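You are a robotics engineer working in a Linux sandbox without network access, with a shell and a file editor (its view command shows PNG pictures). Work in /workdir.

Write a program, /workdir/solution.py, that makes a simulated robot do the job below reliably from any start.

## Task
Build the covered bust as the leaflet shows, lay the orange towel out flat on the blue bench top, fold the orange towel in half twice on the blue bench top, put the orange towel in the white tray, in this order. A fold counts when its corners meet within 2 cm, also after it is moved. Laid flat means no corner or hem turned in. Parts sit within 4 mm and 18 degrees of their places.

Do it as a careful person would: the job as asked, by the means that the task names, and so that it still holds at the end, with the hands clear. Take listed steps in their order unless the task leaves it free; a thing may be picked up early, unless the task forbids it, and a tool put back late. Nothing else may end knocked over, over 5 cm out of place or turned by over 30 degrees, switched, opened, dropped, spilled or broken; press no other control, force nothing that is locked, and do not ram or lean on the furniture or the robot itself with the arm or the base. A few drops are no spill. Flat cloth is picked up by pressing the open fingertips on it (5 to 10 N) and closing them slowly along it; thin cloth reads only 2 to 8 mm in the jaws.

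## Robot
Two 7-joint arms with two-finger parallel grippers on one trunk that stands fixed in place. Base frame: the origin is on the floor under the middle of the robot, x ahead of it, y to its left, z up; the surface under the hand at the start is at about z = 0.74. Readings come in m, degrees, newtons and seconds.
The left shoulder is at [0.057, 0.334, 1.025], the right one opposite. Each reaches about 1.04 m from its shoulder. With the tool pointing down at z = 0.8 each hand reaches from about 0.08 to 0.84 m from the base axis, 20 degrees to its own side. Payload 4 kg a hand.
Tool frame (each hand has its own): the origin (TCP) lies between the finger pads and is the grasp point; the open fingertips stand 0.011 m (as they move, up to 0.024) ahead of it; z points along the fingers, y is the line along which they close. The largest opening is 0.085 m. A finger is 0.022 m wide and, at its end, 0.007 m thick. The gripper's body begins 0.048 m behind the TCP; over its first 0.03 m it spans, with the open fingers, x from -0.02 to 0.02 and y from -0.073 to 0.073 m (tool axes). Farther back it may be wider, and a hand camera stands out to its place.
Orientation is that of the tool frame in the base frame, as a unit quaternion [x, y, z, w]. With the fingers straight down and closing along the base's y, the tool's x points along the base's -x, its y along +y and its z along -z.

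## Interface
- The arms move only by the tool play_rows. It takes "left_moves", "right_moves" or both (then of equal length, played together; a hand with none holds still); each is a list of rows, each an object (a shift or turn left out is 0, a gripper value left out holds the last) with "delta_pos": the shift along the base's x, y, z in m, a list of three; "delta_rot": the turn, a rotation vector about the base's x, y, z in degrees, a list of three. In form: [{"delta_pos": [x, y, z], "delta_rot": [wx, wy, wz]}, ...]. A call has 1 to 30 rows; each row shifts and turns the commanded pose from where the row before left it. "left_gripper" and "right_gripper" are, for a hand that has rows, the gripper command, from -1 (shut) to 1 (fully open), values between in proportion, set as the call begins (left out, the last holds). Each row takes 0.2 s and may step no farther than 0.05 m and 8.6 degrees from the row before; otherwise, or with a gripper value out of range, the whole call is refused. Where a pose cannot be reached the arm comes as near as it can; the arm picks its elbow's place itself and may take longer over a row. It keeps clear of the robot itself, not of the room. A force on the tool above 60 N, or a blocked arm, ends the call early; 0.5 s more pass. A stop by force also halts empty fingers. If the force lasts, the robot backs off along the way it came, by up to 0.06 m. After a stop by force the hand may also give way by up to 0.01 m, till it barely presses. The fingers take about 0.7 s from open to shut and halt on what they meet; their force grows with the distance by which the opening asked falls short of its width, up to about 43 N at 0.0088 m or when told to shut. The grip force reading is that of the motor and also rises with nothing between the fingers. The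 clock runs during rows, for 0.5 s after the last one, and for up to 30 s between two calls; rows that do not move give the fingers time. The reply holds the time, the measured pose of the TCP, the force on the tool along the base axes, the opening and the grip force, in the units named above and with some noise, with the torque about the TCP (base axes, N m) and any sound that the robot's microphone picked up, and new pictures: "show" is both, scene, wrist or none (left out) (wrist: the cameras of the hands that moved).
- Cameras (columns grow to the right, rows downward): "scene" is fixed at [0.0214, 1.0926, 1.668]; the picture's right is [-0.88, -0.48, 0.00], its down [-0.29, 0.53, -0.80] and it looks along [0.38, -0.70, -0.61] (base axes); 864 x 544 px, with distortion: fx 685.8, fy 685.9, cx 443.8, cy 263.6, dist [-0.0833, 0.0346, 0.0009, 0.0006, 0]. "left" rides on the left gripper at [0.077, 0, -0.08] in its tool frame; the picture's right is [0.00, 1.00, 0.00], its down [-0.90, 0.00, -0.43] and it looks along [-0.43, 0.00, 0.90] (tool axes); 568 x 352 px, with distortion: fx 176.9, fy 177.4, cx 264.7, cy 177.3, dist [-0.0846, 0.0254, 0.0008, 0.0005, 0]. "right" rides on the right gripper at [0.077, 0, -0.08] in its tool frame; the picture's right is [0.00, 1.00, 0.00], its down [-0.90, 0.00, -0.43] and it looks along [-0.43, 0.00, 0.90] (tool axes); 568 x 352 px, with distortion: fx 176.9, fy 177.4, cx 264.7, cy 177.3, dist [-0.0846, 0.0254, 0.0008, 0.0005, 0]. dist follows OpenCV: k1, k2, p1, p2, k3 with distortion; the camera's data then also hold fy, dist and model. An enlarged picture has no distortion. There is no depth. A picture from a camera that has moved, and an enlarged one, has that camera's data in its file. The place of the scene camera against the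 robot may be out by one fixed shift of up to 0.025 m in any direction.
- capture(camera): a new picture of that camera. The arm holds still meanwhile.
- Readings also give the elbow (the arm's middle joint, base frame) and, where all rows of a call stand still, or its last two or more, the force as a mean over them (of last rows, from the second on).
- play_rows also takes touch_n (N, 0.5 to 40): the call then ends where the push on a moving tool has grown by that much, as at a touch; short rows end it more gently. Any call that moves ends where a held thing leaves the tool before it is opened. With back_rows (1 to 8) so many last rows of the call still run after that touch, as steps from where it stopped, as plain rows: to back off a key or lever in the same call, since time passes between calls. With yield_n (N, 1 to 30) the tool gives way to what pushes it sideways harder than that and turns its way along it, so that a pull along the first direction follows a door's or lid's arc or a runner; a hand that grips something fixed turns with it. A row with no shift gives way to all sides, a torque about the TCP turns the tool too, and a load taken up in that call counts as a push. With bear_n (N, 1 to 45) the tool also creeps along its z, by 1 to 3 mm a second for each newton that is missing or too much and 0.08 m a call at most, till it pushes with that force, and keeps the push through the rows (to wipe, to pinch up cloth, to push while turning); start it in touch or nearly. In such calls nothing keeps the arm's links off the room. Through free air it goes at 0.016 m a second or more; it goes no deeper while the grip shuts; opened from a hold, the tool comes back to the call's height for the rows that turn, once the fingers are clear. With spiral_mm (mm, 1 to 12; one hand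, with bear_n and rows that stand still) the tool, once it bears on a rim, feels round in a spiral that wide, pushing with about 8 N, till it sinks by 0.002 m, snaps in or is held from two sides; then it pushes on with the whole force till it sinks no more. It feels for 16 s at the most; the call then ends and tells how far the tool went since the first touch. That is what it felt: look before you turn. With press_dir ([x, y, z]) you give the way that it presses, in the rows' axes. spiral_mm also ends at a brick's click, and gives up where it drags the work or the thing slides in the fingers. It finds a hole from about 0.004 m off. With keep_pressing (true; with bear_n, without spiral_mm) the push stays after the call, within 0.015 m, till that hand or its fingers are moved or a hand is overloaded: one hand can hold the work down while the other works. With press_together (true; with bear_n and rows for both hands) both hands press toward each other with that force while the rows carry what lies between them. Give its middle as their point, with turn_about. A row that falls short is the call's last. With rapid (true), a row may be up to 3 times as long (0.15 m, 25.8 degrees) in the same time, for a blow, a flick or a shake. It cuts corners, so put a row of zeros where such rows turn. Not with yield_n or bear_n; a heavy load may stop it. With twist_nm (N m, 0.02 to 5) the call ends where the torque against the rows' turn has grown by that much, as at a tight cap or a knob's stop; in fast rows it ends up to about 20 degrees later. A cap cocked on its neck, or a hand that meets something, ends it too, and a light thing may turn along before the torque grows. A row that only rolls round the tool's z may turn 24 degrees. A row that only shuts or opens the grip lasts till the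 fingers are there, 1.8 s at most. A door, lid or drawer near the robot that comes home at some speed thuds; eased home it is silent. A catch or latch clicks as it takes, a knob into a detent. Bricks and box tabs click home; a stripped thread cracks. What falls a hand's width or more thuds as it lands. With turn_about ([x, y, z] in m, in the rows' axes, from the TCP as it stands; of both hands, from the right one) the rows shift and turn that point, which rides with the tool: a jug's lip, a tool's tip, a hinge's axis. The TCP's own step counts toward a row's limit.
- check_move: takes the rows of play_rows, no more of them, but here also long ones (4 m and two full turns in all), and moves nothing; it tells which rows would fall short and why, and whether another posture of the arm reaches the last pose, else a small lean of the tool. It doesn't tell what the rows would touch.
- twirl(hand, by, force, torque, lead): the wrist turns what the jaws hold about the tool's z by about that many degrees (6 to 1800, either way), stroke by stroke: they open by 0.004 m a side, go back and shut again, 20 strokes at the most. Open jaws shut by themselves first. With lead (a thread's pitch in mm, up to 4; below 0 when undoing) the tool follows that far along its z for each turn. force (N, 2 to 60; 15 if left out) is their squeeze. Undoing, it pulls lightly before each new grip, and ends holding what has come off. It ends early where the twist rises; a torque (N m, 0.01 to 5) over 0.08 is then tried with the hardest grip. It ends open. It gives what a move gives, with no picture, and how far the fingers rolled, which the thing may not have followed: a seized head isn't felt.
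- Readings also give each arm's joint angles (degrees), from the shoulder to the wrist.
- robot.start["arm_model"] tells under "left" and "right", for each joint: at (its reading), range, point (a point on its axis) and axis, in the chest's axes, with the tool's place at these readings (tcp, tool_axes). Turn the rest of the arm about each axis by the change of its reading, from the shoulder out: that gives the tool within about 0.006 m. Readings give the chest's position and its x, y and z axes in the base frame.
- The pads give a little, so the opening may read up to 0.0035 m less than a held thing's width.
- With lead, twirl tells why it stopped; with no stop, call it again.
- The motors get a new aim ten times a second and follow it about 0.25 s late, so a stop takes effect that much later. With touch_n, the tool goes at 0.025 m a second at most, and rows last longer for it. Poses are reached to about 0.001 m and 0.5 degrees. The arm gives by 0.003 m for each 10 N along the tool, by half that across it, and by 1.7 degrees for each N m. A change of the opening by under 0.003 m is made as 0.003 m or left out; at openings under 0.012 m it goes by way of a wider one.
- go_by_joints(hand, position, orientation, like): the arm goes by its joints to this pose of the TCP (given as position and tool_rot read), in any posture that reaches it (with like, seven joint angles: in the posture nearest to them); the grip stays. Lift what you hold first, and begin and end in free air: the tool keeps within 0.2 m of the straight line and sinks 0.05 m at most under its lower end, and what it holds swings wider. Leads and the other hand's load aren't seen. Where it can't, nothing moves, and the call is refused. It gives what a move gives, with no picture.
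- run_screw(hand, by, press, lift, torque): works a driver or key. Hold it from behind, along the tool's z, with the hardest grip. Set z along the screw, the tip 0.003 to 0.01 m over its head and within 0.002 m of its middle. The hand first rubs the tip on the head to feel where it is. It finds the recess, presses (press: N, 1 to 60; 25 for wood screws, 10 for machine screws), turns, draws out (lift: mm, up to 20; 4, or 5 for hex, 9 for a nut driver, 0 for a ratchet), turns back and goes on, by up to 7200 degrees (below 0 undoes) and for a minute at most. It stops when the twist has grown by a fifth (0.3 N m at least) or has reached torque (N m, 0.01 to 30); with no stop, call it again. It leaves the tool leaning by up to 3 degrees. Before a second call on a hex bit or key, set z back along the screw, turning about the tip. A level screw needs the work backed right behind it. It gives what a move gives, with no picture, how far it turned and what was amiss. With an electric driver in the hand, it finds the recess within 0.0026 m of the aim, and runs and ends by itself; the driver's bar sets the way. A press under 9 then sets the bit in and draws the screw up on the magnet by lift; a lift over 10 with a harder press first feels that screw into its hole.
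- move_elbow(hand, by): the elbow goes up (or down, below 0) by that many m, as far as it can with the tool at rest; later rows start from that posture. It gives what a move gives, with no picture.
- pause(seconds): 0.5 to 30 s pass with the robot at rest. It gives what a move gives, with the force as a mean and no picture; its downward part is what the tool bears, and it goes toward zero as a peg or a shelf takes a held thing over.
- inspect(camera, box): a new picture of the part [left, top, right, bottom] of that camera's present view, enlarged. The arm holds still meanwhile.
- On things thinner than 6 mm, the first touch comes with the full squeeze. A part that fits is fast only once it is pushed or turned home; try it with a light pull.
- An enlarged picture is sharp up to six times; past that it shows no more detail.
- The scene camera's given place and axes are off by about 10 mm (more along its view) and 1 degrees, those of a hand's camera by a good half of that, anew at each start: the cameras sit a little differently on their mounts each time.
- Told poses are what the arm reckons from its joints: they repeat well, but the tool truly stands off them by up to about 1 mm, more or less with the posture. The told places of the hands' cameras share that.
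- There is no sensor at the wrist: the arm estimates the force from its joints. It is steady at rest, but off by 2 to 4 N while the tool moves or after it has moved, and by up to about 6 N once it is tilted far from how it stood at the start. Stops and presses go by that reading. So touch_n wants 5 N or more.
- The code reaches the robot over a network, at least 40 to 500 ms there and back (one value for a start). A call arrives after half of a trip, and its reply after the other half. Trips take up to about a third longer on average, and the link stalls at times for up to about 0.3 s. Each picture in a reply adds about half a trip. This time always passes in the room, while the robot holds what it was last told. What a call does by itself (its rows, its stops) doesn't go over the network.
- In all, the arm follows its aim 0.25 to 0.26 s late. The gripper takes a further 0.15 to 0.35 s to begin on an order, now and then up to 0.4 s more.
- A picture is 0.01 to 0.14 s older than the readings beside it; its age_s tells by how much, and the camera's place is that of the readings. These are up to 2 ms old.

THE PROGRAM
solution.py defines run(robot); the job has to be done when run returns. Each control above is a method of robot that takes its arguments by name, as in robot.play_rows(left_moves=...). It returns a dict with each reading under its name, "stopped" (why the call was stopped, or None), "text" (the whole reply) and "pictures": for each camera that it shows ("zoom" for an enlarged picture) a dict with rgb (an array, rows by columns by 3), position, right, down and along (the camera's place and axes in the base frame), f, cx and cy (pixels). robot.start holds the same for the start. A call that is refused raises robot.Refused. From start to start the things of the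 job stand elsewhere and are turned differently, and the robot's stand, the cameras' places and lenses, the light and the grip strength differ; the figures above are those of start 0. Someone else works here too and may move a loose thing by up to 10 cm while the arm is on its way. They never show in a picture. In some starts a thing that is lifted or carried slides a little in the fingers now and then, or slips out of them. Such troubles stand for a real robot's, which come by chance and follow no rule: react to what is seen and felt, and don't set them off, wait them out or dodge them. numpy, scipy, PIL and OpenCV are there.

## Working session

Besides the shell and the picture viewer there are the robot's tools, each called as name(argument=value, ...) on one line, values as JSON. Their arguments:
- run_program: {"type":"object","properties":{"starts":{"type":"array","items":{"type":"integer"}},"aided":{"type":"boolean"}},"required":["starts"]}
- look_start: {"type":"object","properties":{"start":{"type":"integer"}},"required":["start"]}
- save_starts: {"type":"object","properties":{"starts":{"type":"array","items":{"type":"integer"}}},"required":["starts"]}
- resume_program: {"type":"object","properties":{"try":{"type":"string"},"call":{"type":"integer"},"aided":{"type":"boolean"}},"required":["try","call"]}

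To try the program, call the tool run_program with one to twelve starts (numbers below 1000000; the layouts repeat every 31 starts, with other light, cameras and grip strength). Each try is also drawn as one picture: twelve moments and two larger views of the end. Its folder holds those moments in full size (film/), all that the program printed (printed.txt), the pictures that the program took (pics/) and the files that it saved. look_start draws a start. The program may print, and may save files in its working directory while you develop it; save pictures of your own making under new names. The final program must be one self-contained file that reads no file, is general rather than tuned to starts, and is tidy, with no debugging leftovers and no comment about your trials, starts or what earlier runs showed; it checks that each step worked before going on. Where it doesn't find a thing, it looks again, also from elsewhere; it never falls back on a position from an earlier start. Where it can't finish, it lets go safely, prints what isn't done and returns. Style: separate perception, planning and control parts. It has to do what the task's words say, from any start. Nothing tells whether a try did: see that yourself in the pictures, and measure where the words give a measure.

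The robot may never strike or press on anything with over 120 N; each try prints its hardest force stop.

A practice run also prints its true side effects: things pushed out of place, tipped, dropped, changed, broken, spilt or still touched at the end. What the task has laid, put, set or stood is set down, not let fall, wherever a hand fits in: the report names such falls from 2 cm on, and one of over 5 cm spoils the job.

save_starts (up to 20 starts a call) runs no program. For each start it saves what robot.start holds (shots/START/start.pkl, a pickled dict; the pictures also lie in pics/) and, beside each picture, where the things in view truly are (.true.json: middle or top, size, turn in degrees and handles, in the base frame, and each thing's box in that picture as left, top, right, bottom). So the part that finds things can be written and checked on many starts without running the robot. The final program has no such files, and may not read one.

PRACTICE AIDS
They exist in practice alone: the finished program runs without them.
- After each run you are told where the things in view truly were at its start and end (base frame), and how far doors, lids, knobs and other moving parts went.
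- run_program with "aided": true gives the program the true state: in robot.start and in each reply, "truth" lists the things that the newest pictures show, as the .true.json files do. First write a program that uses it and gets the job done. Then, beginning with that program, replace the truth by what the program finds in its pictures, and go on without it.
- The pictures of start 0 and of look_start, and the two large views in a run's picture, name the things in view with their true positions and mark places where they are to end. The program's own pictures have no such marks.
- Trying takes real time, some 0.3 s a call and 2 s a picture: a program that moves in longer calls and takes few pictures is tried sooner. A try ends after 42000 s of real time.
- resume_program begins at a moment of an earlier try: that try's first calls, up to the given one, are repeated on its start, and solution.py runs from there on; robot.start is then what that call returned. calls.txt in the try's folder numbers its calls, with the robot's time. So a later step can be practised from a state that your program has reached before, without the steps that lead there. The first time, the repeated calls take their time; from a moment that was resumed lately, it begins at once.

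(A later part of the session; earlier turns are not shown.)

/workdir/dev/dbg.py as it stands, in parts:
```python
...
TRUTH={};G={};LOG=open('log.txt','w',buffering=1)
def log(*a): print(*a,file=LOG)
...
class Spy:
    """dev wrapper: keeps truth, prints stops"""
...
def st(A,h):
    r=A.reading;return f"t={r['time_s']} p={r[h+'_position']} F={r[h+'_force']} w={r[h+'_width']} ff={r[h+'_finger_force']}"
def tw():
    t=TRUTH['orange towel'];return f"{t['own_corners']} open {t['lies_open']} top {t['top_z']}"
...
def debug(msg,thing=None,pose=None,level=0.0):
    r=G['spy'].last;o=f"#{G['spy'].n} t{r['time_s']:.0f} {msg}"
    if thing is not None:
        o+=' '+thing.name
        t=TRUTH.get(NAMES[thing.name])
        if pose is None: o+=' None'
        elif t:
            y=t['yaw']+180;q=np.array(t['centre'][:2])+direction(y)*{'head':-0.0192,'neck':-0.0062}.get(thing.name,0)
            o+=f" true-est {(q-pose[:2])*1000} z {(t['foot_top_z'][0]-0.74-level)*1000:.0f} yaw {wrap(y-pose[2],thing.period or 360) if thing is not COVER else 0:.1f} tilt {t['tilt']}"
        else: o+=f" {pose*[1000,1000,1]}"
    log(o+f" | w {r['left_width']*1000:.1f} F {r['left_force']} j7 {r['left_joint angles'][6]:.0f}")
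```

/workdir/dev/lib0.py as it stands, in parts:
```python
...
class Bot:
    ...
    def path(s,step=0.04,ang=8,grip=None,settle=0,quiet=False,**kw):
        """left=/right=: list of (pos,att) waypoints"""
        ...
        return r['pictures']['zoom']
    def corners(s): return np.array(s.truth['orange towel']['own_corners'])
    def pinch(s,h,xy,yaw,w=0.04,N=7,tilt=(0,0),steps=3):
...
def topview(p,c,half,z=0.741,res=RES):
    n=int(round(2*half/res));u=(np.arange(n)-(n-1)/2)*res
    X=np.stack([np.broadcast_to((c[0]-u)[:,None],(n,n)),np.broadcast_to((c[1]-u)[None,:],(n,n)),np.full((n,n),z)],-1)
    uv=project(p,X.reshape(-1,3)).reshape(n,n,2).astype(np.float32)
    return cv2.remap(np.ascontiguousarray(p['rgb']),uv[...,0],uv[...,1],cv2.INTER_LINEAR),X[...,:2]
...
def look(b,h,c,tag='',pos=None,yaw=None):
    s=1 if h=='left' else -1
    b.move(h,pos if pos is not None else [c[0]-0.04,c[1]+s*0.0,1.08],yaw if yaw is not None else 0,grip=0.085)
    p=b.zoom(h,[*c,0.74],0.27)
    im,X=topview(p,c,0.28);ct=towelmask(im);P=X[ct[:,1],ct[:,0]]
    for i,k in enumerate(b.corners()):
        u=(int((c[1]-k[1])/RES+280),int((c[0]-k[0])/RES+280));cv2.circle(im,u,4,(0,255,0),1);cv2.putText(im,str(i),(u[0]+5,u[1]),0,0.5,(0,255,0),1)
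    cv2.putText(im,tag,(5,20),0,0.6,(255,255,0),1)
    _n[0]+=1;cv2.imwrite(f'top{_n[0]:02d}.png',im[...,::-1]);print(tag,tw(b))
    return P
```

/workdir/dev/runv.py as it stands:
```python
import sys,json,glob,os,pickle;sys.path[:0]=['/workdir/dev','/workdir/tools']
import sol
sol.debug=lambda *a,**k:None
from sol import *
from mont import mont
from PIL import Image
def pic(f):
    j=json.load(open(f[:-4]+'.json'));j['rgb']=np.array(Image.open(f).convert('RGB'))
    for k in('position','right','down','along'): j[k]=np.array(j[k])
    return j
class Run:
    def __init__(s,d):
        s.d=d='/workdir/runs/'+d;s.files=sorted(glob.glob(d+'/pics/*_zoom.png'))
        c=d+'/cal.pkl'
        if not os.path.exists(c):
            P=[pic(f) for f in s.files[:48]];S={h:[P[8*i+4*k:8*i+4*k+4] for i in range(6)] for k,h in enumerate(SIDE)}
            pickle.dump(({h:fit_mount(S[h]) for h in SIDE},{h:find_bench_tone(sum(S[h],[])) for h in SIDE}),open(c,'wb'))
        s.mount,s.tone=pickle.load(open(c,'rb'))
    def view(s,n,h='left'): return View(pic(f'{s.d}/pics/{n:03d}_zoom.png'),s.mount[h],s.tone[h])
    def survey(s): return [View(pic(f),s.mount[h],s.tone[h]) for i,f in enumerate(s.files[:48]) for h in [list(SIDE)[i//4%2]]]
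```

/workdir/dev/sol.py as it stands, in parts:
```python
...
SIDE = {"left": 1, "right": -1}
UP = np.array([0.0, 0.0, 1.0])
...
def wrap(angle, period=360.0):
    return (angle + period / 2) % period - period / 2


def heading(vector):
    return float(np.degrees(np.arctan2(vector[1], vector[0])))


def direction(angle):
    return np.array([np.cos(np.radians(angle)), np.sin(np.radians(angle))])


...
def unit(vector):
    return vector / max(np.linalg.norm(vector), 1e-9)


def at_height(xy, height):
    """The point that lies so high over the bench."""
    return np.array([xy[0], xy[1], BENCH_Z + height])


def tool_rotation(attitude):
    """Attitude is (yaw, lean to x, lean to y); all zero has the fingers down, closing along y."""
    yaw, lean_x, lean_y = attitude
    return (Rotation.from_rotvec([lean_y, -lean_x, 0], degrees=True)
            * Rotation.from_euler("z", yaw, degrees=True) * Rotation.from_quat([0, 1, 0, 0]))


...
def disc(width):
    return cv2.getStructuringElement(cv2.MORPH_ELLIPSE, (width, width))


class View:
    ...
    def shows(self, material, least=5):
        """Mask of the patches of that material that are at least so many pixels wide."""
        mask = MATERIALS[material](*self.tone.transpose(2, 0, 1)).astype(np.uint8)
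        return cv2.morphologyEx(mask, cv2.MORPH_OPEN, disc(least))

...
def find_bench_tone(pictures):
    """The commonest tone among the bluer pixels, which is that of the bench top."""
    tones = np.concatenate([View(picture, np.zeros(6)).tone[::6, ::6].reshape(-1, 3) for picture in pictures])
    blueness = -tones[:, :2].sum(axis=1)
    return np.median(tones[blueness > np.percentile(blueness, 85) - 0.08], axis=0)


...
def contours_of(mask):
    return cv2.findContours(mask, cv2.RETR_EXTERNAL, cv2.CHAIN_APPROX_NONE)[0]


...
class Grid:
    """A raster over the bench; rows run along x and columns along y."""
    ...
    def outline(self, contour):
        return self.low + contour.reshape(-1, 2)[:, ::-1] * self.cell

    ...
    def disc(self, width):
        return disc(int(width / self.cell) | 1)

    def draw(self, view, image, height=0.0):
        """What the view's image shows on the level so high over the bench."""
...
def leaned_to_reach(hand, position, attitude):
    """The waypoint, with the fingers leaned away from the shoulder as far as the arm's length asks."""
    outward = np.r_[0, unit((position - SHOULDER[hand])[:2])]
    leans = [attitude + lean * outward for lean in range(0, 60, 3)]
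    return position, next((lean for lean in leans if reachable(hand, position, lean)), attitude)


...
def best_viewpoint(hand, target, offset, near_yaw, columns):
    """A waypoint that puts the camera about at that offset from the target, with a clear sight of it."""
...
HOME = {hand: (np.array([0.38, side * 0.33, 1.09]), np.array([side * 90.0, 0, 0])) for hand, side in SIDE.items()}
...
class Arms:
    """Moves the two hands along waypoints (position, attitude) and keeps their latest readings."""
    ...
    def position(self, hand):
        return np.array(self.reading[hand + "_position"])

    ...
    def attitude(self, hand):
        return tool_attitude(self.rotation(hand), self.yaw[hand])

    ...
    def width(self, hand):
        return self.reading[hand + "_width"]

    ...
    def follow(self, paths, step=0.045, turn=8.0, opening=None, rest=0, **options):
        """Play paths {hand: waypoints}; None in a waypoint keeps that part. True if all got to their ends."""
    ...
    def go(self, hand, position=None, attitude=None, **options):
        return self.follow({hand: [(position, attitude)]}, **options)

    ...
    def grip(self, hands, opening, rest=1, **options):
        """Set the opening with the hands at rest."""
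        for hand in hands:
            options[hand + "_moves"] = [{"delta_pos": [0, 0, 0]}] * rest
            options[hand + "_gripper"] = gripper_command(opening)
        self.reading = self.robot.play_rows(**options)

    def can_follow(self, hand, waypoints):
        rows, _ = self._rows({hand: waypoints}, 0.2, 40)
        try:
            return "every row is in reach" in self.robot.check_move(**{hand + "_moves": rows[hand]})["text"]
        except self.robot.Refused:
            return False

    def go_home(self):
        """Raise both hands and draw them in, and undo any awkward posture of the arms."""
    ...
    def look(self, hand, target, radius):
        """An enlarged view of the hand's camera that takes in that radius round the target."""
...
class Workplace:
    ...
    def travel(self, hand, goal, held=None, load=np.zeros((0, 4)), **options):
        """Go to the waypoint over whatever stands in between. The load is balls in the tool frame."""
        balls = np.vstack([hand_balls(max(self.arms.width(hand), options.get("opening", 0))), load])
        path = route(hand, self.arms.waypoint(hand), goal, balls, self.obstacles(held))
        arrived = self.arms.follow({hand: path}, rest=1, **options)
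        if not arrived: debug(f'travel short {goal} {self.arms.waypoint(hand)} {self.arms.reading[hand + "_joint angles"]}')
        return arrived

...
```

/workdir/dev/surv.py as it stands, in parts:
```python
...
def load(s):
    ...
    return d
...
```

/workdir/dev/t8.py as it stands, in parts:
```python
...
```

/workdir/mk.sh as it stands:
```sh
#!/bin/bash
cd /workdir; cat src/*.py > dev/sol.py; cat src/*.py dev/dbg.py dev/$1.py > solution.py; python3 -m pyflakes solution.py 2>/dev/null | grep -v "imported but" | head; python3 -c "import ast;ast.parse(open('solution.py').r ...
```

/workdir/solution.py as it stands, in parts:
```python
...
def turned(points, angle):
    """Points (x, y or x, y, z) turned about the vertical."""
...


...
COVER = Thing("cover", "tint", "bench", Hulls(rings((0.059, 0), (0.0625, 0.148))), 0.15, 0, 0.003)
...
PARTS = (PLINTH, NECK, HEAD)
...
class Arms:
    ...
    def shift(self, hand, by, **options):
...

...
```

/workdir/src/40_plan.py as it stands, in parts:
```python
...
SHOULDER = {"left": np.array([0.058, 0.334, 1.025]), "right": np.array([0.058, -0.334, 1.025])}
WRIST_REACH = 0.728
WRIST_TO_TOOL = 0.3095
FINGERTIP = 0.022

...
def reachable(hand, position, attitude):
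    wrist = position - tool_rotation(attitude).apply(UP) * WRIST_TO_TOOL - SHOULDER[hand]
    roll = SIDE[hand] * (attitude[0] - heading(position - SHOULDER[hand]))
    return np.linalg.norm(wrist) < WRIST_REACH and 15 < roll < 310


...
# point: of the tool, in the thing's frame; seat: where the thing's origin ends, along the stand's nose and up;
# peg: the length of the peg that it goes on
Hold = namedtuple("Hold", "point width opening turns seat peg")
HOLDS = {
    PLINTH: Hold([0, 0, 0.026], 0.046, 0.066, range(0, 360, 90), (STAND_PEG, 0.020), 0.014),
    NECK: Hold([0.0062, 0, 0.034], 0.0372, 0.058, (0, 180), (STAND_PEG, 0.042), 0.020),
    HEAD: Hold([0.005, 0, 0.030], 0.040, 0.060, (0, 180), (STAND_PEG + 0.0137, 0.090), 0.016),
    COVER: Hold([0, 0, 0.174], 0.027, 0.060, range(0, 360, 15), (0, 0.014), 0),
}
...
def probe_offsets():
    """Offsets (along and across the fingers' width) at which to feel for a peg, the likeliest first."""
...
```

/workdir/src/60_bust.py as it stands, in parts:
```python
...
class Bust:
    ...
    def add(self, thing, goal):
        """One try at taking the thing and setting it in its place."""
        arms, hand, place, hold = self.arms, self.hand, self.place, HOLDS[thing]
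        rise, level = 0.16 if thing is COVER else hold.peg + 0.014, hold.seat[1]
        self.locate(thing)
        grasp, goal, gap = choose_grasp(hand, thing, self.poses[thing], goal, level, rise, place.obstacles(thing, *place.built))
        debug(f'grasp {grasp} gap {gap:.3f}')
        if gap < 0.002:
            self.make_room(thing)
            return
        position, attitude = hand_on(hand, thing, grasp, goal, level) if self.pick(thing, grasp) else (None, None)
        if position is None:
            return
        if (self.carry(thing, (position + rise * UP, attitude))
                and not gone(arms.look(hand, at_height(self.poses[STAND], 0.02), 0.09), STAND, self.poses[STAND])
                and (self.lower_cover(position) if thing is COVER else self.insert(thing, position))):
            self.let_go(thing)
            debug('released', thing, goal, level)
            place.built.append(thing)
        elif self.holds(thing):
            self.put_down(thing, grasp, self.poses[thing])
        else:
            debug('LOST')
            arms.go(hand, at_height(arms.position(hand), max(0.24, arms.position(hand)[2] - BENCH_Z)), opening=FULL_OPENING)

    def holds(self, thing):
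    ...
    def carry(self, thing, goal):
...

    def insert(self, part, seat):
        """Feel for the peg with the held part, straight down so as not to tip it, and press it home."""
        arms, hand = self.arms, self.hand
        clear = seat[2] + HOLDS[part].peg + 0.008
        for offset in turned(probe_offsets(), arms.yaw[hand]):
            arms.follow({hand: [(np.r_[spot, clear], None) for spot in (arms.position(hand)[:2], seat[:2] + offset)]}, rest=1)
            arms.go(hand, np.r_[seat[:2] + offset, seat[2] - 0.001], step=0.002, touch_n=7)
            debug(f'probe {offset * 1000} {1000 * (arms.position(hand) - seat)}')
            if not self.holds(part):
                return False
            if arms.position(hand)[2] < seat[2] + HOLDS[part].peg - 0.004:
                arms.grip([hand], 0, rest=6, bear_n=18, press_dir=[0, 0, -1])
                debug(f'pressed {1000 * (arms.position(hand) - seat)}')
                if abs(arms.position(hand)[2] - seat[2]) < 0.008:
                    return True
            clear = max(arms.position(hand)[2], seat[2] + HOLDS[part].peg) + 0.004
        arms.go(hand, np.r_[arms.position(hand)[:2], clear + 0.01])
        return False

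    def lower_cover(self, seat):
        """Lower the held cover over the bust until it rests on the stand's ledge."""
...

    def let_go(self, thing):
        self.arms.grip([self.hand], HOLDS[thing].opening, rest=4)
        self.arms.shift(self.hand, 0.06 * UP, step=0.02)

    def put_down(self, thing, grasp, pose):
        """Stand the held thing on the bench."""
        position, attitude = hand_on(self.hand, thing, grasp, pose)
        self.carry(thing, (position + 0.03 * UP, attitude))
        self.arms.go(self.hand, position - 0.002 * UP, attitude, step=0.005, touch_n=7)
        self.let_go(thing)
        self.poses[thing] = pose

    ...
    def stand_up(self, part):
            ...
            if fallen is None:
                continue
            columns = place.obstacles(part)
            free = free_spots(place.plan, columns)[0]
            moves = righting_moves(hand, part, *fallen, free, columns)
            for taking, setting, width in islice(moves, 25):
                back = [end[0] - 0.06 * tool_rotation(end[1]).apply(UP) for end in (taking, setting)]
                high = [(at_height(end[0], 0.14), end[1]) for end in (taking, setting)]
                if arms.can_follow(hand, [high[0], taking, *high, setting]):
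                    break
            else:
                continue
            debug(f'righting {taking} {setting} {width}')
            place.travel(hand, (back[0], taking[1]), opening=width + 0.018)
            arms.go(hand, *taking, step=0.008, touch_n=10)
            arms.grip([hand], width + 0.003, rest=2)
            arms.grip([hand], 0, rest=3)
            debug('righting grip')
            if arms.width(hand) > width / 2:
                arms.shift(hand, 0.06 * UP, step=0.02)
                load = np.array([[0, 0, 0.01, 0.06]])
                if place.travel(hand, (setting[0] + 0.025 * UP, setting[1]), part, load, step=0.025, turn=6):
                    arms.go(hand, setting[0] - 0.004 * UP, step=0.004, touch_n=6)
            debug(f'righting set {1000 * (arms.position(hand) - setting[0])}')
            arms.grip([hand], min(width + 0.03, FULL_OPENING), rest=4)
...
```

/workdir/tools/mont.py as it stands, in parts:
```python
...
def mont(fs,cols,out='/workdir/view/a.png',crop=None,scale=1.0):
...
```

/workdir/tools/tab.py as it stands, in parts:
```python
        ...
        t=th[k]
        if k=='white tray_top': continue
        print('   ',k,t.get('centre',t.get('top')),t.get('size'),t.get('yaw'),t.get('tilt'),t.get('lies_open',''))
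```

```bash
cd /workdir; cd runs; for s in 1 2 6 10 11 19; do echo == $s $(grep -c probe 018_start$s/log.txt); sed -n '/DROPPED/,$p' 018_start$s/log.txt | grep -E "fallen|righting|LOST|left the|short|surveyed neck|spiral|gone" | sed 's/| w \([0-9.]*\).*/w\1/; s/array//g' | cut -c1-170 | head -24; done; grep -h probe 018_*/log.txt | sed 's/|.*//' | awk '{$1="";$2="";$3="";print}' | tr '\n' ';' | tr -s ' ' | cut -c1-2200
```

```text
== 1 4
#123 t122 surveyed neck None w84.7
#131 t141 fallen [468.4 290.8] (([ -4.7, -99.2, -11.9]), ([476.4, 311.8, 760.4])) neck true-est [ 6.8 -9. ] z -9 yaw 178.0 tilt 95 w84.7
#132 t141 righting (([0.5, 0.3, 0.8]), ([70. , 12.3, 33.8])) (([0.5, 0.3, 0.8]), ([211.6,  39.4,  48.6])) 0.03849200047002425 w84.7
#136 t156 righting grip w37.7
#139 t166 righting set [ 0.4 -0.7  2.4] w37.7
#190 t290 spiral [-0.2  8.3  1.2] w27.2
== 2 7
== 6 3
#123 t159 surveyed neck true-est [  32.2 -225.9] z -6 yaw 4.8 tilt 94 w84.8
#135 t183 fallen [542.5 287.8] None neck true-est [  23.1 -237.8] z -6 yaw -29.0 tilt 94 w84.8
#143 t197 fallen [574.1  57.9] (([-47. , -87.4, -12.7]), ([579.2,  76.3, 764.1])) neck true-est [-8.5 -7.9] z -6 yaw -29.0 tilt 94 w84.8
#144 t197 righting (([0.6, 0. , 0.8]), ([260. ,   8.3,  47.3])) (([0.5, 0.5, 0.8]), ([129.4, -14.4,  50. ])) 0.03743063853347271 w84.8
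#148 t219 righting grip w37.0
#151 t229 righting set [ 0.3 -0.6  4.8] w37.0
#157 t242 gone w58.1
  STOP 263.5 stopped in row 6 (left hand): the held thing left the tool
#169 t264 travel short (([0.7, 0.3, 0.9]), ([89.2,  0. ,  0. ])) (([0.5, 0.5, 0.9]), ([222.6,   0.1,  -0.1])) [-13.9, 34.4, 0.7, 91.0, -0.6, 54.3, -27.7] w0.0
#169 t264 LOST w0.0
#207 t305 surveyed neck true-est [-105.9  195.5] z -6 yaw -50.0 tilt 94 w85.1
#220 t330 fallen [542.7 286.6] None neck true-est [-110.3  197.1] z -6 yaw -113.0 tilt 94 w85.1
#223 t339 travel short (([0.3, 0.4, 0.9]), ([240. ,  18.8,   6.9])) (([0.3, 0.4, 0.9]), ([240.1,  17.6,   6.7])) [0.5, -8.8, 19.2, 145.1, 8.4, 24.6, -48.0] w85.1
#228 t346 fallen [435.3 473.5] (([-91.3,  40.3,  -6.5]), ([461.4, 469.6, 759.5])) neck true-est [-2.9 10.2] z -6 yaw -113.0 tilt 94 w85.1
#249 t346 righting (([0.4, 0.5, 0.8]), ([160. ,  45.1, -16.4])) (([0.5, 0.5, 0.8]), ([324.8,  34.9, -29.8])) 0.0066520364308509175 w85.1
#253 t370 righting grip w5.9
#257 t382 righting set [-0.   0.5  3.2] w5.9
== 10 3
#123 t136 surveyed neck true-est [ 71.3 291.3] z -19 yaw 127.1 tilt 107 w85.1
#135 t159 fallen [533.5 376.6] (([  5.3,  95.6, -28.8]), ([532.8, 351.4, 759.9])) neck true-est [2.1 0.2] z -19 yaw 96.0 tilt 107 w85.1
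#136 t159 righting (([0.5, 0.4, 0.8]), ([ 90.,  -0., -60.])) (([0.5, 0.5, 0.8]), ([241.3, -25.4, -39.3])) 0.03665602358782593 w85.1
#140 t174 righting grip w37.3
#144 t186 righting set [ 0.2 -0.8  0.9] w37.3
#147 t191 travel short (([0.5, 0.4, 1. ]), ([240.,   0.,   0.])) (([0.5, 0.5, 0.9]), ([241.6, -24.7, -39.4])) [-38.1, 71.0, -23.6, 33.1, -3.4, 117.3, -40.2] w85.1
== 11 8
#123 t146 surveyed neck None w84.8
#131 t167 fallen [482.  156.6] None neck true-est [  29.9 -151.4] z -19 yaw -89.0 tilt 107 w84.8
#139 t180 fallen [514.4  12.6] (([-15.7, -94.1, -30. ]), ([517.6,  32. , 759.8])) neck true-est [-2.5 -7.4] z -19 yaw -89.0 tilt 107 w84.8
#140 t180 righting (([ 0.5, -0. ,  0.8]), ([260. ,  10.4,  59.1])) (([ 0.5, -0. ,  0.8]), ([66.5, 18.4, 43.7])) 0.036715520955706585 w84.8
#141 t190 travel short (([ 0.5, -0.1,  0.8]), ([260. ,  10.4,  59.1])) (([ 0.5, -0. ,  1. ]), ([219.7,  11.8,  38.3])) [46.2, 57.9, -28.1, 42.8, 51.5, 112.7, -100.7] w54.
#144 t195 righting grip w0.0
#144 t195 righting set [ 15.1   2.6 209.5] w0.0
#181 t234 surveyed neck None w85.1
#184 t246 travel short (([0.3, 0.1, 0.9]), ([180. ,  27.7, -11.6])) (([0.3, 0.1, 0.9]), ([180. ,  27.5, -11.6])) [8.7, 2.6, -39.3, 144.9, 68.3, 14.7, -111.8] w85.1
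#189 t252 fallen [482.  156.8] None neck true-est [  29.9 -151.6] z -19 yaw -89.0 tilt 107 w85.1
#197 t266 fallen [513.2  12.7] (([-15.7, -94.3, -29.3]), ([517.5,  32.1, 759.6])) neck true-est [-1.3 -7.5] z -19 yaw -89.0 tilt 107 w85.1
#198 t266 righting (([ 0.5, -0. ,  0.8]), ([260. ,  10.4,  59.1])) (([ 0.5, -0. ,  0.8]), ([66.5, 18.2, 43.4])) 0.036716334277547474 w85.1
#199 t276 travel short (([ 0.5, -0.1,  0.8]), ([260. ,  10.4,  59.1])) (([ 0.5, -0. ,  1. ]), ([220.1,  11.8,  38. ])) [48.1, 56.7, -20.9, 43.1, 46.3, 110.4, -99.0] w55.2
#202 t280 righting grip w0.0
#202 t280 righting set [ 15.    2.8 210. ] w0.0
#239 t319 surveyed neck None w85.1
#242 t330 travel short (([0.3, 0.1, 0.9]), ([180. ,  27.7, -11.6])) (([0.3, 0.1, 0.9]), ([180.1,  27.4, -11.4])) [17.9, 2.0, -30.3, 144.9, 66.1, 14.6, -110.2] w85.1
#247 t336 fallen [482.  156.8] None neck true-est [  29.9 -151.6] z -19 yaw -89.0 tilt 107 w85.1
#255 t350 fallen [513.7  15.5] (([-15.5, -94.3, -29.5]), ([517.6,  32. , 759.7])) neck true-est [ -1.9 -10.3] z -19 yaw -89.0 tilt 107 w85.1
#256 t350 righting (([ 0.5, -0. ,  0.8]), ([80. ,  8.3, 47.3])) (([ 0.5, -0. ,  0.8]), ([245.8,  23.6,  54.3])) 0.036830703466677814 w85.1
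#257 t359 travel short (([ 0.5, -0. ,  0.8]), ([80. ,  8.3, 47.3])) (([ 0.5, -0. ,  1. ]), ([85.3, 10.4, 38. ])) [46.2, 61.6, -33.1, 35.4, 56.4, 116.9, 36.1] w55.2
#260 t371 righting grip w37.6
#264 t383 righting set [ 0.7 -0.2 -0.1] w37.6
#267 t388 travel short (([ 0.5, -0.1,  1. ]), ([240.,   0.,  -0.])) (([ 0.5, -0.1,  0.9]), ([245.4,  23.6,  54.2])) [66.8, 76.5, 4.9, 29.5, 40.1, 113.5, -126.5] w85.1
== 19 36
#123 t185 LOST w30.5
#161 t231 surveyed neck None w85.3
#173 t256 fallen [674.1 112.3] (([ 2.5,  3.5, 99.9]), ([667.1, 116.3, 760.3])) plinth true-est [-8.1  4.7] z 20 yaw -1.0 tilt 0 w85.3
#174 t256 righting (([0.7, 0.1, 0.8]), ([ 90.,  -0., -36.])) (([0.5, 0.1, 0.8]), ([ 90.1,   1.6, -34. ])) 0.046218995904867555 w85.3
#178 t274 righting grip w46.0
  STOP 275.6 stopped in row 4 (left hand): the held thing left the tool
#181 t282 righting set [ 0.2  0.5 -4.2] w0.0
#218 t321 surveyed neck true-est [-211.3  -86.2] z -9 yaw -78.1 tilt 95 w85.3
#226 t339 fallen [687.2 109.8] (([54.9,  0.2, 83.6]), ([671.5, 116.1, 770.8])) plinth true-est [-6.2  6.2] z 20 yaw 1.0 tilt 30 w85.3
#227 t339 righting (([0.7, 0.1, 0.8]), ([ 0., 12.,  0.])) (([0.5, 0.1, 0.8]), ([-0.6, 45.3, -0.3])) 0.046145116540181864 w85.3
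#231 t357 righting grip w46.0
#234 t366 righting set [-0.1 -0.3  0.7] w46.0
#305 t472 surveyed neck None w85.3
#313 t489 fallen [640.7  10. ] None neck true-est [-191.   -95.6] z -9 yaw 155.0 tilt 95 w85.3
#321 t504 fallen [443.1 -77.5] (([-43.4, -89.7,  -8. ]), ([464.9, -56.9, 758.3])) neck true-est [ 6.5 -8.1] z -9 yaw 155.0 tilt 95 w85.3
#322 t504 righting (([ 0.4, -0.1,  0.8]), ([230. ,  38.6,  46. ])) (([0.5, 0.1, 0.8]), ([65. ,  0.8, 37.1])) 0.040966097469140206 w85.3
#326 t523 righting grip w40.5
#330 t535 righting set [0.4 0.  0.6] w40.0
 [0. 0.] [0.3 0. 0.2]; [0. 0.] [ 0.6 -0.1 7. ]; [0. 0.] [ 0.4 -0.1 17.8]; [0.1 2.2] [0. 2.9 2.3]; [0. 0.] [0.1 0. 0.9]; [0. 0.] [ 0.5 -0.8 0.6]; [0. 0.] [0.7 0.7 1.8]; [0. 0.] [-0.5 0.6 0. ]; [0. 0.] [-0.4 -0.3 17.8]; [-0. -2.2] [-0.8 -1.7 17.3]; [0. 2.2] [ 0.5 1.6 18.5]; [ 1.9 -1.1] [ 2.3 -0.5 19.9]; [-1.9 -1.1] [-1.6 -0.9 0.1]; [0. 0.] [ 0.4 -0.8 14.5]; [-0. -2.2] [-0.1 -2.3 0.4]; [0. 0.] [-0.1 0.2 17.9]; [0. 2.2] [-0. 0.3 18. ]; [-0. -2.2] [ 0.1 0.2 17.9]; [-1.9 1.1] [-1.1 0.2 17.7]; [1.9 1.1] [-0. 0.3 18.2]; [-1.9 -1.1] [-1.1 0.1 17.7]; [ 1.9 -1.1] [ 0.1 -0.4 17.6]; [2. 3.3] [ 0.3 0.1 17.8]; [-2. -3.3] [-0.6 -0.5 17.3]; [ 1.9 -3.3] [ 0.3 -1. 17.1]; [-1.9 3.3] [-0.7 -0.3 17. ]; [0.1 4.4] [-0.1 -0. 17.3]; [-0.1 -4.4] [ 0.1 -0.7 16.8]; [ 3.8 -0.1] [ 0.7 -1. 17. ]; [-3.8 0.1] [-0.8 -0.6 16.7]; [3.8 2.1] [ 0.2 -0.4 17.1]; [ 3.8 -2.3] [ 0.8 -1.1 17.1]; [-3.8 2.3] [-1.2 -0.2 17. ]; [-3.8 -2.1] [-1.7 -0.5 16.7]; [ 1.8 -5.5] [-0.8 -1.9 16.8]; [-2. -5.5] [-4.9 -5.7 21.4]; [0. 0.] [ 0.2 0.1 14.4]; [-0. -2.2] [-0.3 -2.5 14.5]; [0. 2.2] [-0.3 3. 11.5]; [ 1.9 -1.1] [ 2.2 -1.6 14.4]; [-1.9 -1.1] [-1.9 -0.9 14.5]; [1.9 1.1] [ 1.5 1.2 13.6]; [-1.9 1.1] [-0.6 2.8 11.5]; [-1.9 -3.3] [-2.1 -4.6 14.3]; [1.9 3.3] [ 0.8 2.9 12.7]; [-1.9 3.3] [-1.1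 4. 0.4]; [0. 0.] [0.1 0.9 3.6]; [0. 0.] [-0.3 0.1 14.5]; [0. 2.2] [ 0.2 1.7 14.8]; [-0. -2.2] [ 0.3 -1.7 15.6]; [-1.9 1.1] [-1.6 0.6 1. ]; [0. 0.] [-0.2 0.8 -0.1]; [0. 0.] [-0.6 -0. 16.9]; [-0. -2.2] [ 0.1 -1.4 18.4]; [0. 2.2] [-0.4 1.8 18. ]; [ 1.9 -1.1] [ 2.4 -1. 20.4]; [-1.9 -1.1] [-1.6 -0.8 0.6]; [0. 0.] [ 0.4 -0. 1. ]; [0. 0.] [0.4 0.1 0.6]; [0. 0.] [ 0. -0.2 1.1]; [0. 0.] [ 0.5 -0.7 0.5];
```

```bash
cd /workdir; sed -n '/#123 t185/,/#161/p' runs/018_start19/log.txt | cut -c1-110 | head -8; grep -B3 -A3 spiral runs/018_start1/log.txt | cut -c1-130; grep -B3 "gone" runs/018_start6/log.txt | cut -c1-130; python3 - <<'EOF'
p='src/40_plan.py';s=open(p).read()
s=s.replace('''WRIST_REACH = 0.728
WRIST_TO_TOOL = 0.3095
''','''UPPER_ARM, FOREARM, WRIST_TO_TOOL = 0.421, 0.314, 0.3095
''')
s=s.replace('''    wrist = position - tool_rotation(attitude).apply(UP) * WRIST_TO_TOOL - SHOULDER[hand]
    roll = SIDE[hand] * (attitude[0] - heading(position - SHOULDER[hand]))
    return np.linalg.norm(wrist) < WRIST_REACH and 15 < roll < 310
''','''    """Whether the waypoint suits the arm's length and the wrist's bend and roll, with the elbow up."""
    along = tool_rotation(attitude).apply(UP)
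    wrist = position - along * WRIST_TO_TOOL - SHOULDER[hand]
    span, outward = np.linalg.norm(wrist), unit(wrist)
    if not 0.27 < span < 0.728:
        return False
    ahead = (span ** 2 + FOREARM ** 2 - UPPER_ARM ** 2) / (2 * span * FOREARM)
    forearm = ahead * outward - np.sqrt(1 - ahead ** 2) * unit(UP - outward[2] * outward)
    roll = SIDE[hand] * (attitude[0] - heading(position - SHOULDER[hand]))
    return forearm @ along > -0.36 and 15 < roll < 310
''')
open(p,'w').write(s)
p='src/60_bust.py';s=open(p).read()
s=s.replace('''            if arms.position(hand)[2] < seat[2] + HOLDS[part].peg - 0.004:
                arms.grip([hand], 0, rest=6, bear_n=18, press_dir=[0, 0, -1])
                debug(f'pressed {1000 * (arms.position(hand) - seat)}')
                if abs(arms.position(hand)[2] - seat[2]) < 0.008:
                    return True
''','''            for force, depth in ((15, 0.001), (22, 0.003)):
                if arms.position(hand)[2] < seat[2] + HOLDS[part].peg - depth:
                    arms.grip([hand], 0, rest=6, bear_n=force, press_dir=[0, 0, -1])
                    debug(f'pressed {1000 * (arms.position(hand) - seat)}')
            if abs(arms.position(hand)[2] - seat[2]) < 0.008:
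                return True
''')
s=s.replace('''                if arms.can_follow(hand, [high[0], taking, *high, setting]):
                    break
            else:
                continue
            debug(f'righting {taking} {setting} {width}')
            place.travel(hand, (back[0], taking[1]), opening=width + 0.018)
            arms.go(hand, *taking, step=0.008, touch_n=10)
''','''                if arms.can_follow(hand, [high[0], taking, *high, setting]):
                    break
            else:
                continue
            debug(f'righting {taking} {setting} {width}')
            if not (place.travel(hand, (back[0], taking[1]), opening=width + 0.018) or arms.go(hand, back[0], taking[1])):
                return
            arms.go(hand, *taking, step=0.008, touch_n=10)
''')
open(p,'w').write(s)
EOF
./mk.sh b1; cd dev; python3 t8.py | grep -c None; python3 - <<'EOF'
from runv import *
for p,a in [((.52,-.03,1.0),(220,11.8,38)),((.5,.5,.9),(241,-24.7,-39.4)),((.5,.1,1.0),(128,-26,31)),((.55,0.3,1.1),(90,0,0)),((.36,0.3,.8),(90,0,0)),((.36,-0.05,.77),(90,0,0)),((.25,0.3,.8),(90,0,0))]: print(reachable('left',np.array(p),np.array(a,float)))
EOF
```

```text
#123 t185 probe [-2.  -5.5] [-4.9 -5.7 21.4] | w 30.5 F [-14.0, 2.1, 9.4] j7 -116
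#123 t185 LOST | w 30.5 F [-14.0, 2.1, 9.4] j7 -116
#126 t189 sight stand true-est [-0.7 -0.4] z 0 yaw 90.0 tilt 0 | w 85.3 F [-1.8, 0.5, 0.3] j7 -116
#126 t189 nose 89.21739597052888 | w 85.3 F [-1.8, 0.5, 0.3] j7 -116
#126 t189 peg [-0.2 -3.2] | w 85.3 F [-1.8, 0.5, 0.3] j7 -116
#128 t192 sight plinth None | w 85.3 F [-0.9, -0.2, 1.1] j7 -110
#130 t194 sight plinth None | w 85.3 F [-0.8, 0.4, 0.7] j7 -110
#161 t231 surveyed plinth true-est [-8.2 19.8] z 20 yaw -0.8 tilt 0 | w 85.3 F [-1.9, 2.3, 0.2] j7 90
#187 t263 bare stand 0.03 | w 27.5 F [0.7, 2.1, -2.3] j7 131
  STOP 272.9 stopped in row 11 (left hand): the force on the tool changed by as much as was asked
#189 t273 down [0.3 0.3 5.2] | w 27.5 F [-0.1, 2.0, -2.4] j7 120
#190 t290 spiral [-0.2  8.3  1.2] | w 27.2 F [0.3, -1.4, 4.8] j7 117
#192 t294 released cover true-est [0.7 3.5] z 0 yaw 0.0 tilt 0 | w 60.5 F [0.4, 1.5, 0.0] j7 120
#194 t297 cover check cover None | w 85.3 F [0.5, 1.5, -0.6] j7 100
#194 t297 bare cover 0.00 | w 85.3 F [0.5, 1.5, -0.6] j7 100
#155 t236 sight neck true-est [1.  1.4] z 0 yaw -1.2 tilt 0 | w 84.8 F [0.4, -1.6, 0.2] j7 71
#155 t236 grasp [0. 0. 0.] gap 0.032 | w 84.8 F [0.4, -1.6, 0.2] j7 71
#157 t242 bare neck 0.99 | w 58.1 F [0.3, -0.5, 1.1] j7 -18
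#157 t242 gone | w 58.1 F [0.3, -0.5, 1.1] j7 -18
0
False
False
False
True
True
True
False
```

```bash
cd /workdir; python3 - <<'EOF'
p='src/60_bust.py';s=open(p).read()
a=s.index('    def insert(');b=s.index('    def let_go(')
s=s[:a]+'''    def insert(self, thing, seat):
        """Feel for the seat with the held thing, straight down so as not to tip it, and press it home.

        The thing may have slid in the fingers, so a stop well below another one also counts as the seat.
        """
        arms, hand, depth = self.arms, self.hand, HOLDS[thing].peg
        if not arms.go(hand, seat + (depth + 0.025) * UP, step=0.005, touch_n=8):
            arms.shift(hand, 0.02 * UP)
            return False
        stops, offsets = [], list(turned(probe_offsets(), arms.yaw[hand]))
        while offsets and self.holds(thing):
            spot = seat[:2] + offsets.pop(0)
            highest = max([height for height, _ in stops], default=depth)
            arms.go(hand, np.r_[spot, arms.position(hand)[2]], rest=1)
            arms.go(hand, np.r_[spot, seat[2] - 0.001], step=0.002, touch_n=7)
            debug(f'probe {(spot - seat[:2]) * 1000} {1000 * (arms.position(hand) - seat)}')
            for force, sunk in ((15, 0.001), (22, 0.003)) if thing in PARTS else ():
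                if arms.position(hand)[2] < seat[2] + highest - sunk:
                    arms.grip([hand], 0, rest=6, bear_n=force, press_dir=[0, 0, -1])
                    debug(f'pressed {1000 * (arms.position(hand) - seat)}')
            height = arms.position(hand)[2] - seat[2]
            if height < max(0.5 * depth, highest - 0.7 * depth):
                return height > -0.012 and self.holds(thing)
            stops.append((height, spot - seat[:2]))
            lowest, offset = min(stops, key=lambda stop: stop[0])
            if lowest < height - 0.7 * depth and len(stops) < 30:
                offsets.insert(0, offset)
            arms.go(hand, np.r_[spot, seat[2] + height + depth + 0.003], step=0.01)
        return False

'''+s[b:]
s=s.replace("(self.lower_cover(position) if thing is COVER else self.insert(thing, position))):","self.insert(thing, position)):")
s=s.replace("rise, level = 0.16 if thing is COVER else hold.peg + 0.014, hold.seat[1]","rise, level = 0.16 if thing is COVER else hold.peg + 0.03, hold.seat[1]")
s=s.replace('''        elif self.holds(thing):
            self.put_down''','''        elif self.holds(thing):
            if np.linalg.norm((arms.position(hand) - position)[:2]) < 0.02:
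                arms.go(hand, np.r_[arms.position(hand)[:2], position[2] + rise], step=0.01)
            self.put_down''')
s=s.replace('''        self.carry(thing, (position + 0.03 * UP, attitude))
        self.arms.go(self.hand, position - 0.002 * UP, attitude, step=0.005, touch_n=7)''','''        self.carry(thing, (position + 0.04 * UP, attitude))
        self.arms.go(self.hand, position - 0.004 * UP, attitude, step=0.003, touch_n=7)''')
open(p,'w').write(s)
p='src/40_plan.py';s=open(p).read()
s=s.replace("(0, 0.014), 0),","(0, 0.014), 0.006),").replace("# peg: the length of the peg that it goes on","# peg: the height of the peg or step that it goes over")
open(p,'w').write(s)
EOF
./mk.sh b1
cat dev/e4.py | head -60; ls runs/010_*/ | head -30
```

```text
def aim(Q,a,dist,lean=10):
    """TCP so that the camera sees Q at distance dist, lean degrees from the tool axis"""
    R=att(a);v=np.array([-np.sin(np.radians(lean)),0,np.cos(np.radians(lean))])
    return np.array(Q)-R.apply(CAM_OFF+v*dist)
def run(robot):
    b=Bot(robot);t0=time.time();out={'left':[],'right':[]}
    c=np.array(b.truth['orange towel']['centre'][:2])
    Ql=[0.53,0.28,0.74];Qr=[0.53,-0.22,0.74]
    for yaw,tx,ty,d in [(0,0,0,0.36),(60,0,-15,0.32),(120,15,0,0.38),(180,20,0,0.31),(240,0,10,0.33),(180,-10,0,0.31),(90,0,0,0.30)]:
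        al=[yaw,tx,ty];ar=[-yaw,tx,-ty]
        b.move2(aim(Ql,al,d),al,aim(Qr,ar,d),ar,settle=1,step=0.045,ang=8.4)
        for h,Q in(('left',Ql),('right',Qr)):
            z=b.zoom(h,Q,0.11);out[h].append((z,b.pose(h)[0],b.last[h+'_tool_rot'],b.last[h+'_joint angles']))
    b.move2([0.45,0.35,1.08],0,[c[0]-0.04,c[1],1.0],0)
    out['towel']=b.zoom('right',[*c,0.75],0.14)
    out['wide']=b.cap('left');out['truth']=b.truth
    pickle.dump(out,open('e4.pkl','wb'))
    print(time.time()-t0)
runs/010_start0/:
calls.txt
e4.pkl
film
film.png
pics
printed.txt
solution.py

runs/010_start1/:
calls.txt
e4.pkl
film
film.png
pics
printed.txt
solution.py

runs/010_start13/:
calls.txt
e4.pkl
film
film.png
pics
printed.txt
solution.py

runs/010_start2/:
calls.txt
e4.pkl
```

```bash
cd /workdir/dev; python3 - <<'EOF'
from runv import *
from lib0 import topview
ims=[]
for f in sorted(glob.glob('../runs/010_*/e4.pkl')):
    d=pickle.load(open(f,'rb'));t=d['truth']['orange towel'];c=t['centre']
    im,X=topview(d['towel'],c,0.165,0.75);im=im.copy()
    for i,k in enumerate(t['own_corners']):
        u=(int((c[1]-k[1])*1000+165),int((c[0]-k[0])*1000+165));cv2.circle(im,u,3,(0,255,0),1);cv2.putText(im,f'{i}:{(k[2]-.74)*1000:.0f}',(u[0]+5,u[1]),0,0.4,(0,255,0),1)
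    ims.append(im)
print(len(ims));mont(ims,4)
EOF
```

```text
6
```

View /workdir/view/a.png

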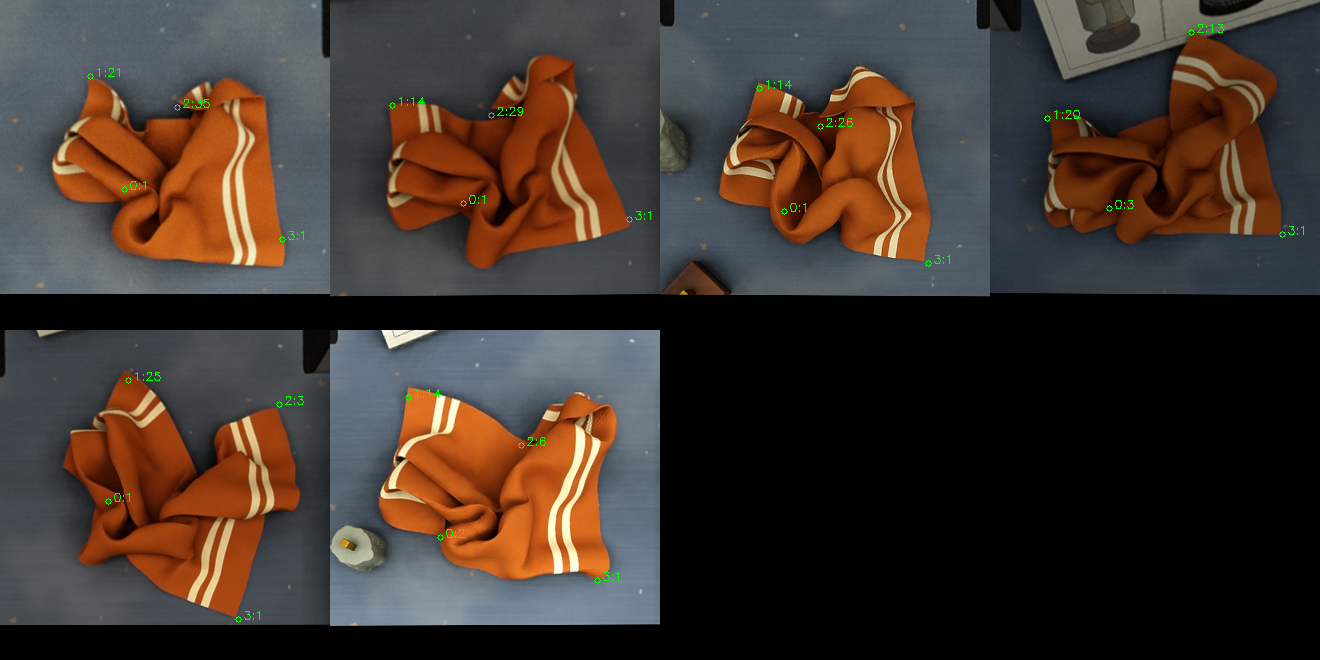

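```bash
cd /workdir; cat > dev/tl.py <<'EOF'
_n=[0]
def tcorners(): return np.array(TRUTH['orange towel']['own_corners'])
def quick(robot):
    """no survey: bench from truth"""
    S=Spy(robot);A=Arms(S)
    for h in SIDE: A.bench_tone[h]=find_bench_tone([S.start['pictures'][h]])
    if 'white tray_top' not in TRUTH: S.capture(camera='scene')
    b=np.array(TRUTH['white tray_top']['top'][:2])+[0.16,0.37]
    return S,A,b
def cloth_mask(v):
    o=v.shows('orange')|v.shows('wood')
    o=cv2.morphologyEx(o,cv2.MORPH_CLOSE,disc(15))
    return cv2.fillPoly(np.zeros_like(o),[max(contours_of(o),key=cv2.contourArea)],1)
def top(A,c,tag,h='right',half=0.24,move=True,height=0.36):
    c=np.array(c[:2])
    if move:
        o='left' if h=='right' else 'right'
        A.follow({x:[(np.r_[A.position(x)[:2],max(A.position(x)[2],0.98)],None),HOME[o] if x==o else best_viewpoint(h,at_height(c,0),np.r_[0,0,height],SIDE[h]*30,np.zeros((0,4)))] for x in SIDE},opening=0.085,rest=1)
    v=A.look(h,at_height(c,0),half*0.85);g=Grid(c-half,c+half,0.001)
    im=np.ascontiguousarray(g.draw(v,v.rgb,0.002)[::-1,::-1]);m=g.draw(v,cloth_mask(v),0.002)
    for i,k in enumerate(tcorners()):
        u=(int((c[1]+half-k[1])*1000),int((c[0]+half-k[0])*1000));cv2.circle(im,u,3,(0,255,0),1);cv2.putText(im,f'{i}:{(k[2]-.74)*1000:.0f}',(u[0]+5,u[1]),0,0.45,(0,255,0),1)
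    cv2.putText(im,f"{tag} {TRUTH['orange towel']['lies_open']}",(5,20),0,0.6,(255,255,0),1)
    _n[0]+=1;cv2.imwrite(f'top{_n[0]:02d}.png',im[...,::-1]);log(f"#{G['spy'].n}",tag,tw())
    return g.outline(max(contours_of(m),key=cv2.contourArea))
def scene(S,A,tag=''):
    p=A.position('left')/2+A.position('right')/2;L=S.start['pictures']['scene'];x=np.r_[p[:2],0.85]-L['position']
    u=np.array([x@L['right'],x@L['down']])/(x@L['along'])*L['f']+[L['cx'],L['cy']]
    im=S.inspect(camera='scene',box=[int(max(u[0]-130,0)),int(max(u[1]-110,0)),int(min(u[0]+130,864)),int(min(u[1]+110,544))])['pictures']['zoom']['rgb']
    _n[0]+=1;im=cv2.resize(np.ascontiguousarray(im),None,fx=480/im.shape[0],fy=480/im.shape[0]);w=im.shape[1];im=np.ascontiguousarray(im[:,max(0,w//2-240):w//2+240]);cv2.putText(im,tag,(5,20),0,0.6,(255,255,0),1)
    cv2.imwrite(f'top{_n[0]:02d}.png',im[...,::-1]);log(f"#{S.n}",tag,tw())
def pitch_to_reach(h,xy,yaw):
    for p in sorted(range(-45,46,3),key=abs):
        a=np.r_[yaw,p*direction(yaw)]
        if reachable(h,at_height(xy,0.02),a) and reachable(h,at_height(xy,0.07),a): return a
    log('UNREACH',h,xy,yaw);return np.r_[yaw,0,0]
def tip(xy,a,ext=0.0235):
    """TCP such that the fingertips' lowest edge is at xy on the bench"""
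    z=tool_rotation(a).apply(UP);return at_height(xy,0)-z*ext+0.011*np.linalg.norm(z[:2])*UP
def pinch(A,pts,w=0.04,N=7,steps=4):
    """pts {hand:(xy,yaw)}"""
    at={h:pitch_to_reach(h,xy,yaw) for h,(xy,yaw) in pts.items()};P={h:tip(pts[h][0],at[h]) for h in pts}
    A.follow({h:[(np.r_[P[h][:2],max(0.9,A.position(h)[2]-0.1)],at[h]),(P[h]+0.05*UP,at[h])] for h in pts},opening=w)
    for h in pts:
        A.go(h,P[h]+0.012*UP,step=0.01);A.go(h,P[h]-0.006*UP,step=0.002,touch_n=5);z=A.position(h)[2]
        for k in range(1,steps+1): A.grip([h],w*(1-k/steps),rest=2,bear_n=N,press_dir=[0,0,-1])
        log(f"#{G['spy'].n} pinch",h,at[h],f'touch {1000*(z-P[h][2]):.1f}',st(A,h))
def tension(A):
    u=unit(A.position('left')-A.position('right'));return (A.force('right')-A.force('left'))@u
def stretch(A,mid,att,limit=0.42,axis=np.array([0,1.,0])):
    A.grip(list(SIDE),0,rest=3);t0=tension(A);d=np.linalg.norm(A.position('left')-A.position('right'));o=[]
    while d<limit:
        d+=0.01;A.follow({h:[(mid+SIDE[h]*d/2*axis,att[h])] for h in SIDE},rest=3);o.append(round(tension(A)-t0,1))
        if tension(A)-t0>5: break
    log(f"#{G['spy'].n} stretch {d:.3f}",o,[A.width(h) for h in SIDE]);return d
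EOF
cat > dev/c1.py <<'EOF'
def run(robot):
    S,A,b=quick(robot);t0=time.time();A.go_home();edge=b[0]-0.35;yc=b[1]-0.05
    var=int(abs(robot.start['left_position'][0])*1e4)%2
    O=top(A,TRUTH['orange towel']['centre'],'start')
    k=tcorners()[3,:2];a=O[np.argmax(O@unit(k-O.mean(0))-0.5*np.linalg.norm(O-k,axis=1))]
    d=np.linalg.norm(O-a,axis=1);i=np.argmin(d);ring=[O[(i+s*np.arange(400))%len(O)] for s in(1,-1)]
    e=[unit(r[np.argmax(np.linalg.norm(r-a,axis=1)>0.06)]-a) for r in ring];hem=int(e[1][0]>e[0][0]);u,v=e[hem],e[1-hem]
    near=O[abs((O-a)@[-u[1],u[0]])<0.06];p=near[np.argmax((near-a)@u)];p=p+0.02*unit(O.mean(0)-p)
    pa=a+0.02*u+0.013*v
    log('A',pa*1000,'P',p*1000)
    pts={'left':(pa,heading(u)+90),'right':(p,heading(u)-90)}
    pinch(A,pts)
    def lay(tag,var):
        pl,pr=A.position('left'),A.position('right');d=np.linalg.norm(pl-pr);m=(pl+pr)/2;h0=heading(pl-pr);h0=90+wrap(h0-90)
        y0={h:A.yaw[h] for h in SIDE};path={h:[] for h in SIDE};mid=np.r_[edge+0.1,yc,1.1]
        for s in np.linspace(0,1,6):
            ang=h0+s*(90-h0);c=np.r_[(m+s*(mid-m))[:2],0.86+0.24*s]
            for h in SIDE: path[h].append(leaned_to_reach(h,c+SIDE[h]*d/2*np.r_[direction(ang),0],np.r_[y0[h]+ang-h0,0,0]))
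        log('lift',A.follow(path,step=0.025,turn=6),A.attitude('left'),A.attitude('right'))
        att={h:path[h][-1][1] for h in SIDE};d=stretch(A,mid,att)-0.012
        scene(S,A,tag+' hung')
        def both(*xz): return {h:[leaned_to_reach(h,np.r_[x,yc+SIDE[h]*d/2,z],np.r_[att[h][0],0,0]) for x,z in xz] for h in SIDE}
        if var: ok=A.follow(both((edge-0.05,1.1),(edge-0.05,0.85),(edge+0.03,0.80),(edge+0.30,0.785)),step=0.02)
        else: ok=A.follow(both((edge-0.04,1.1),(edge-0.04,1.04),(edge+0.30,0.785)),step=0.02)
        A.follow({h:[(tip(A.position(h)[:2],A.attitude(h))*[0,0,1]+A.position(h)*[1,1,0]+0.004*UP,None)] for h in SIDE},step=0.005)
        log(f'#{S.n} laid',ok,[A.width(h) for h in SIDE])
        A.grip(list(SIDE),0.045,rest=4);A.follow({h:[(A.position(h)+0.05*UP,None)] for h in SIDE},step=0.01)
        return top(A,[edge+0.17,yc],tag+f' v{var}')
    O=lay('first',var)
    K=tcorners();idx=np.argsort(K[:,0])[:2];idx=idx[np.argsort(-K[idx,1])];cen=O.mean(0)
    pinch(A,{h:(K[i,:2]+[0.012,-SIDE[h]*0.02],SIDE[h]*180 if K[i,0]<0.45 else 0) for h,i in zip(SIDE,idx)})
    lay('second',var);log(time.time()-t0)
EOF
cat > mk.sh <<'EOF'
#!/bin/bash
cd /workdir; cat src/*.py > dev/sol.py; cat src/*.py dev/dbg.py > solution.py; for f in "$@"; do cat dev/$f.py >> solution.py; done; python3 -c "import ast;ast.parse(open('solution.py').read())"
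EOF
./mk.sh tl c1
```

```text
(no output)
```

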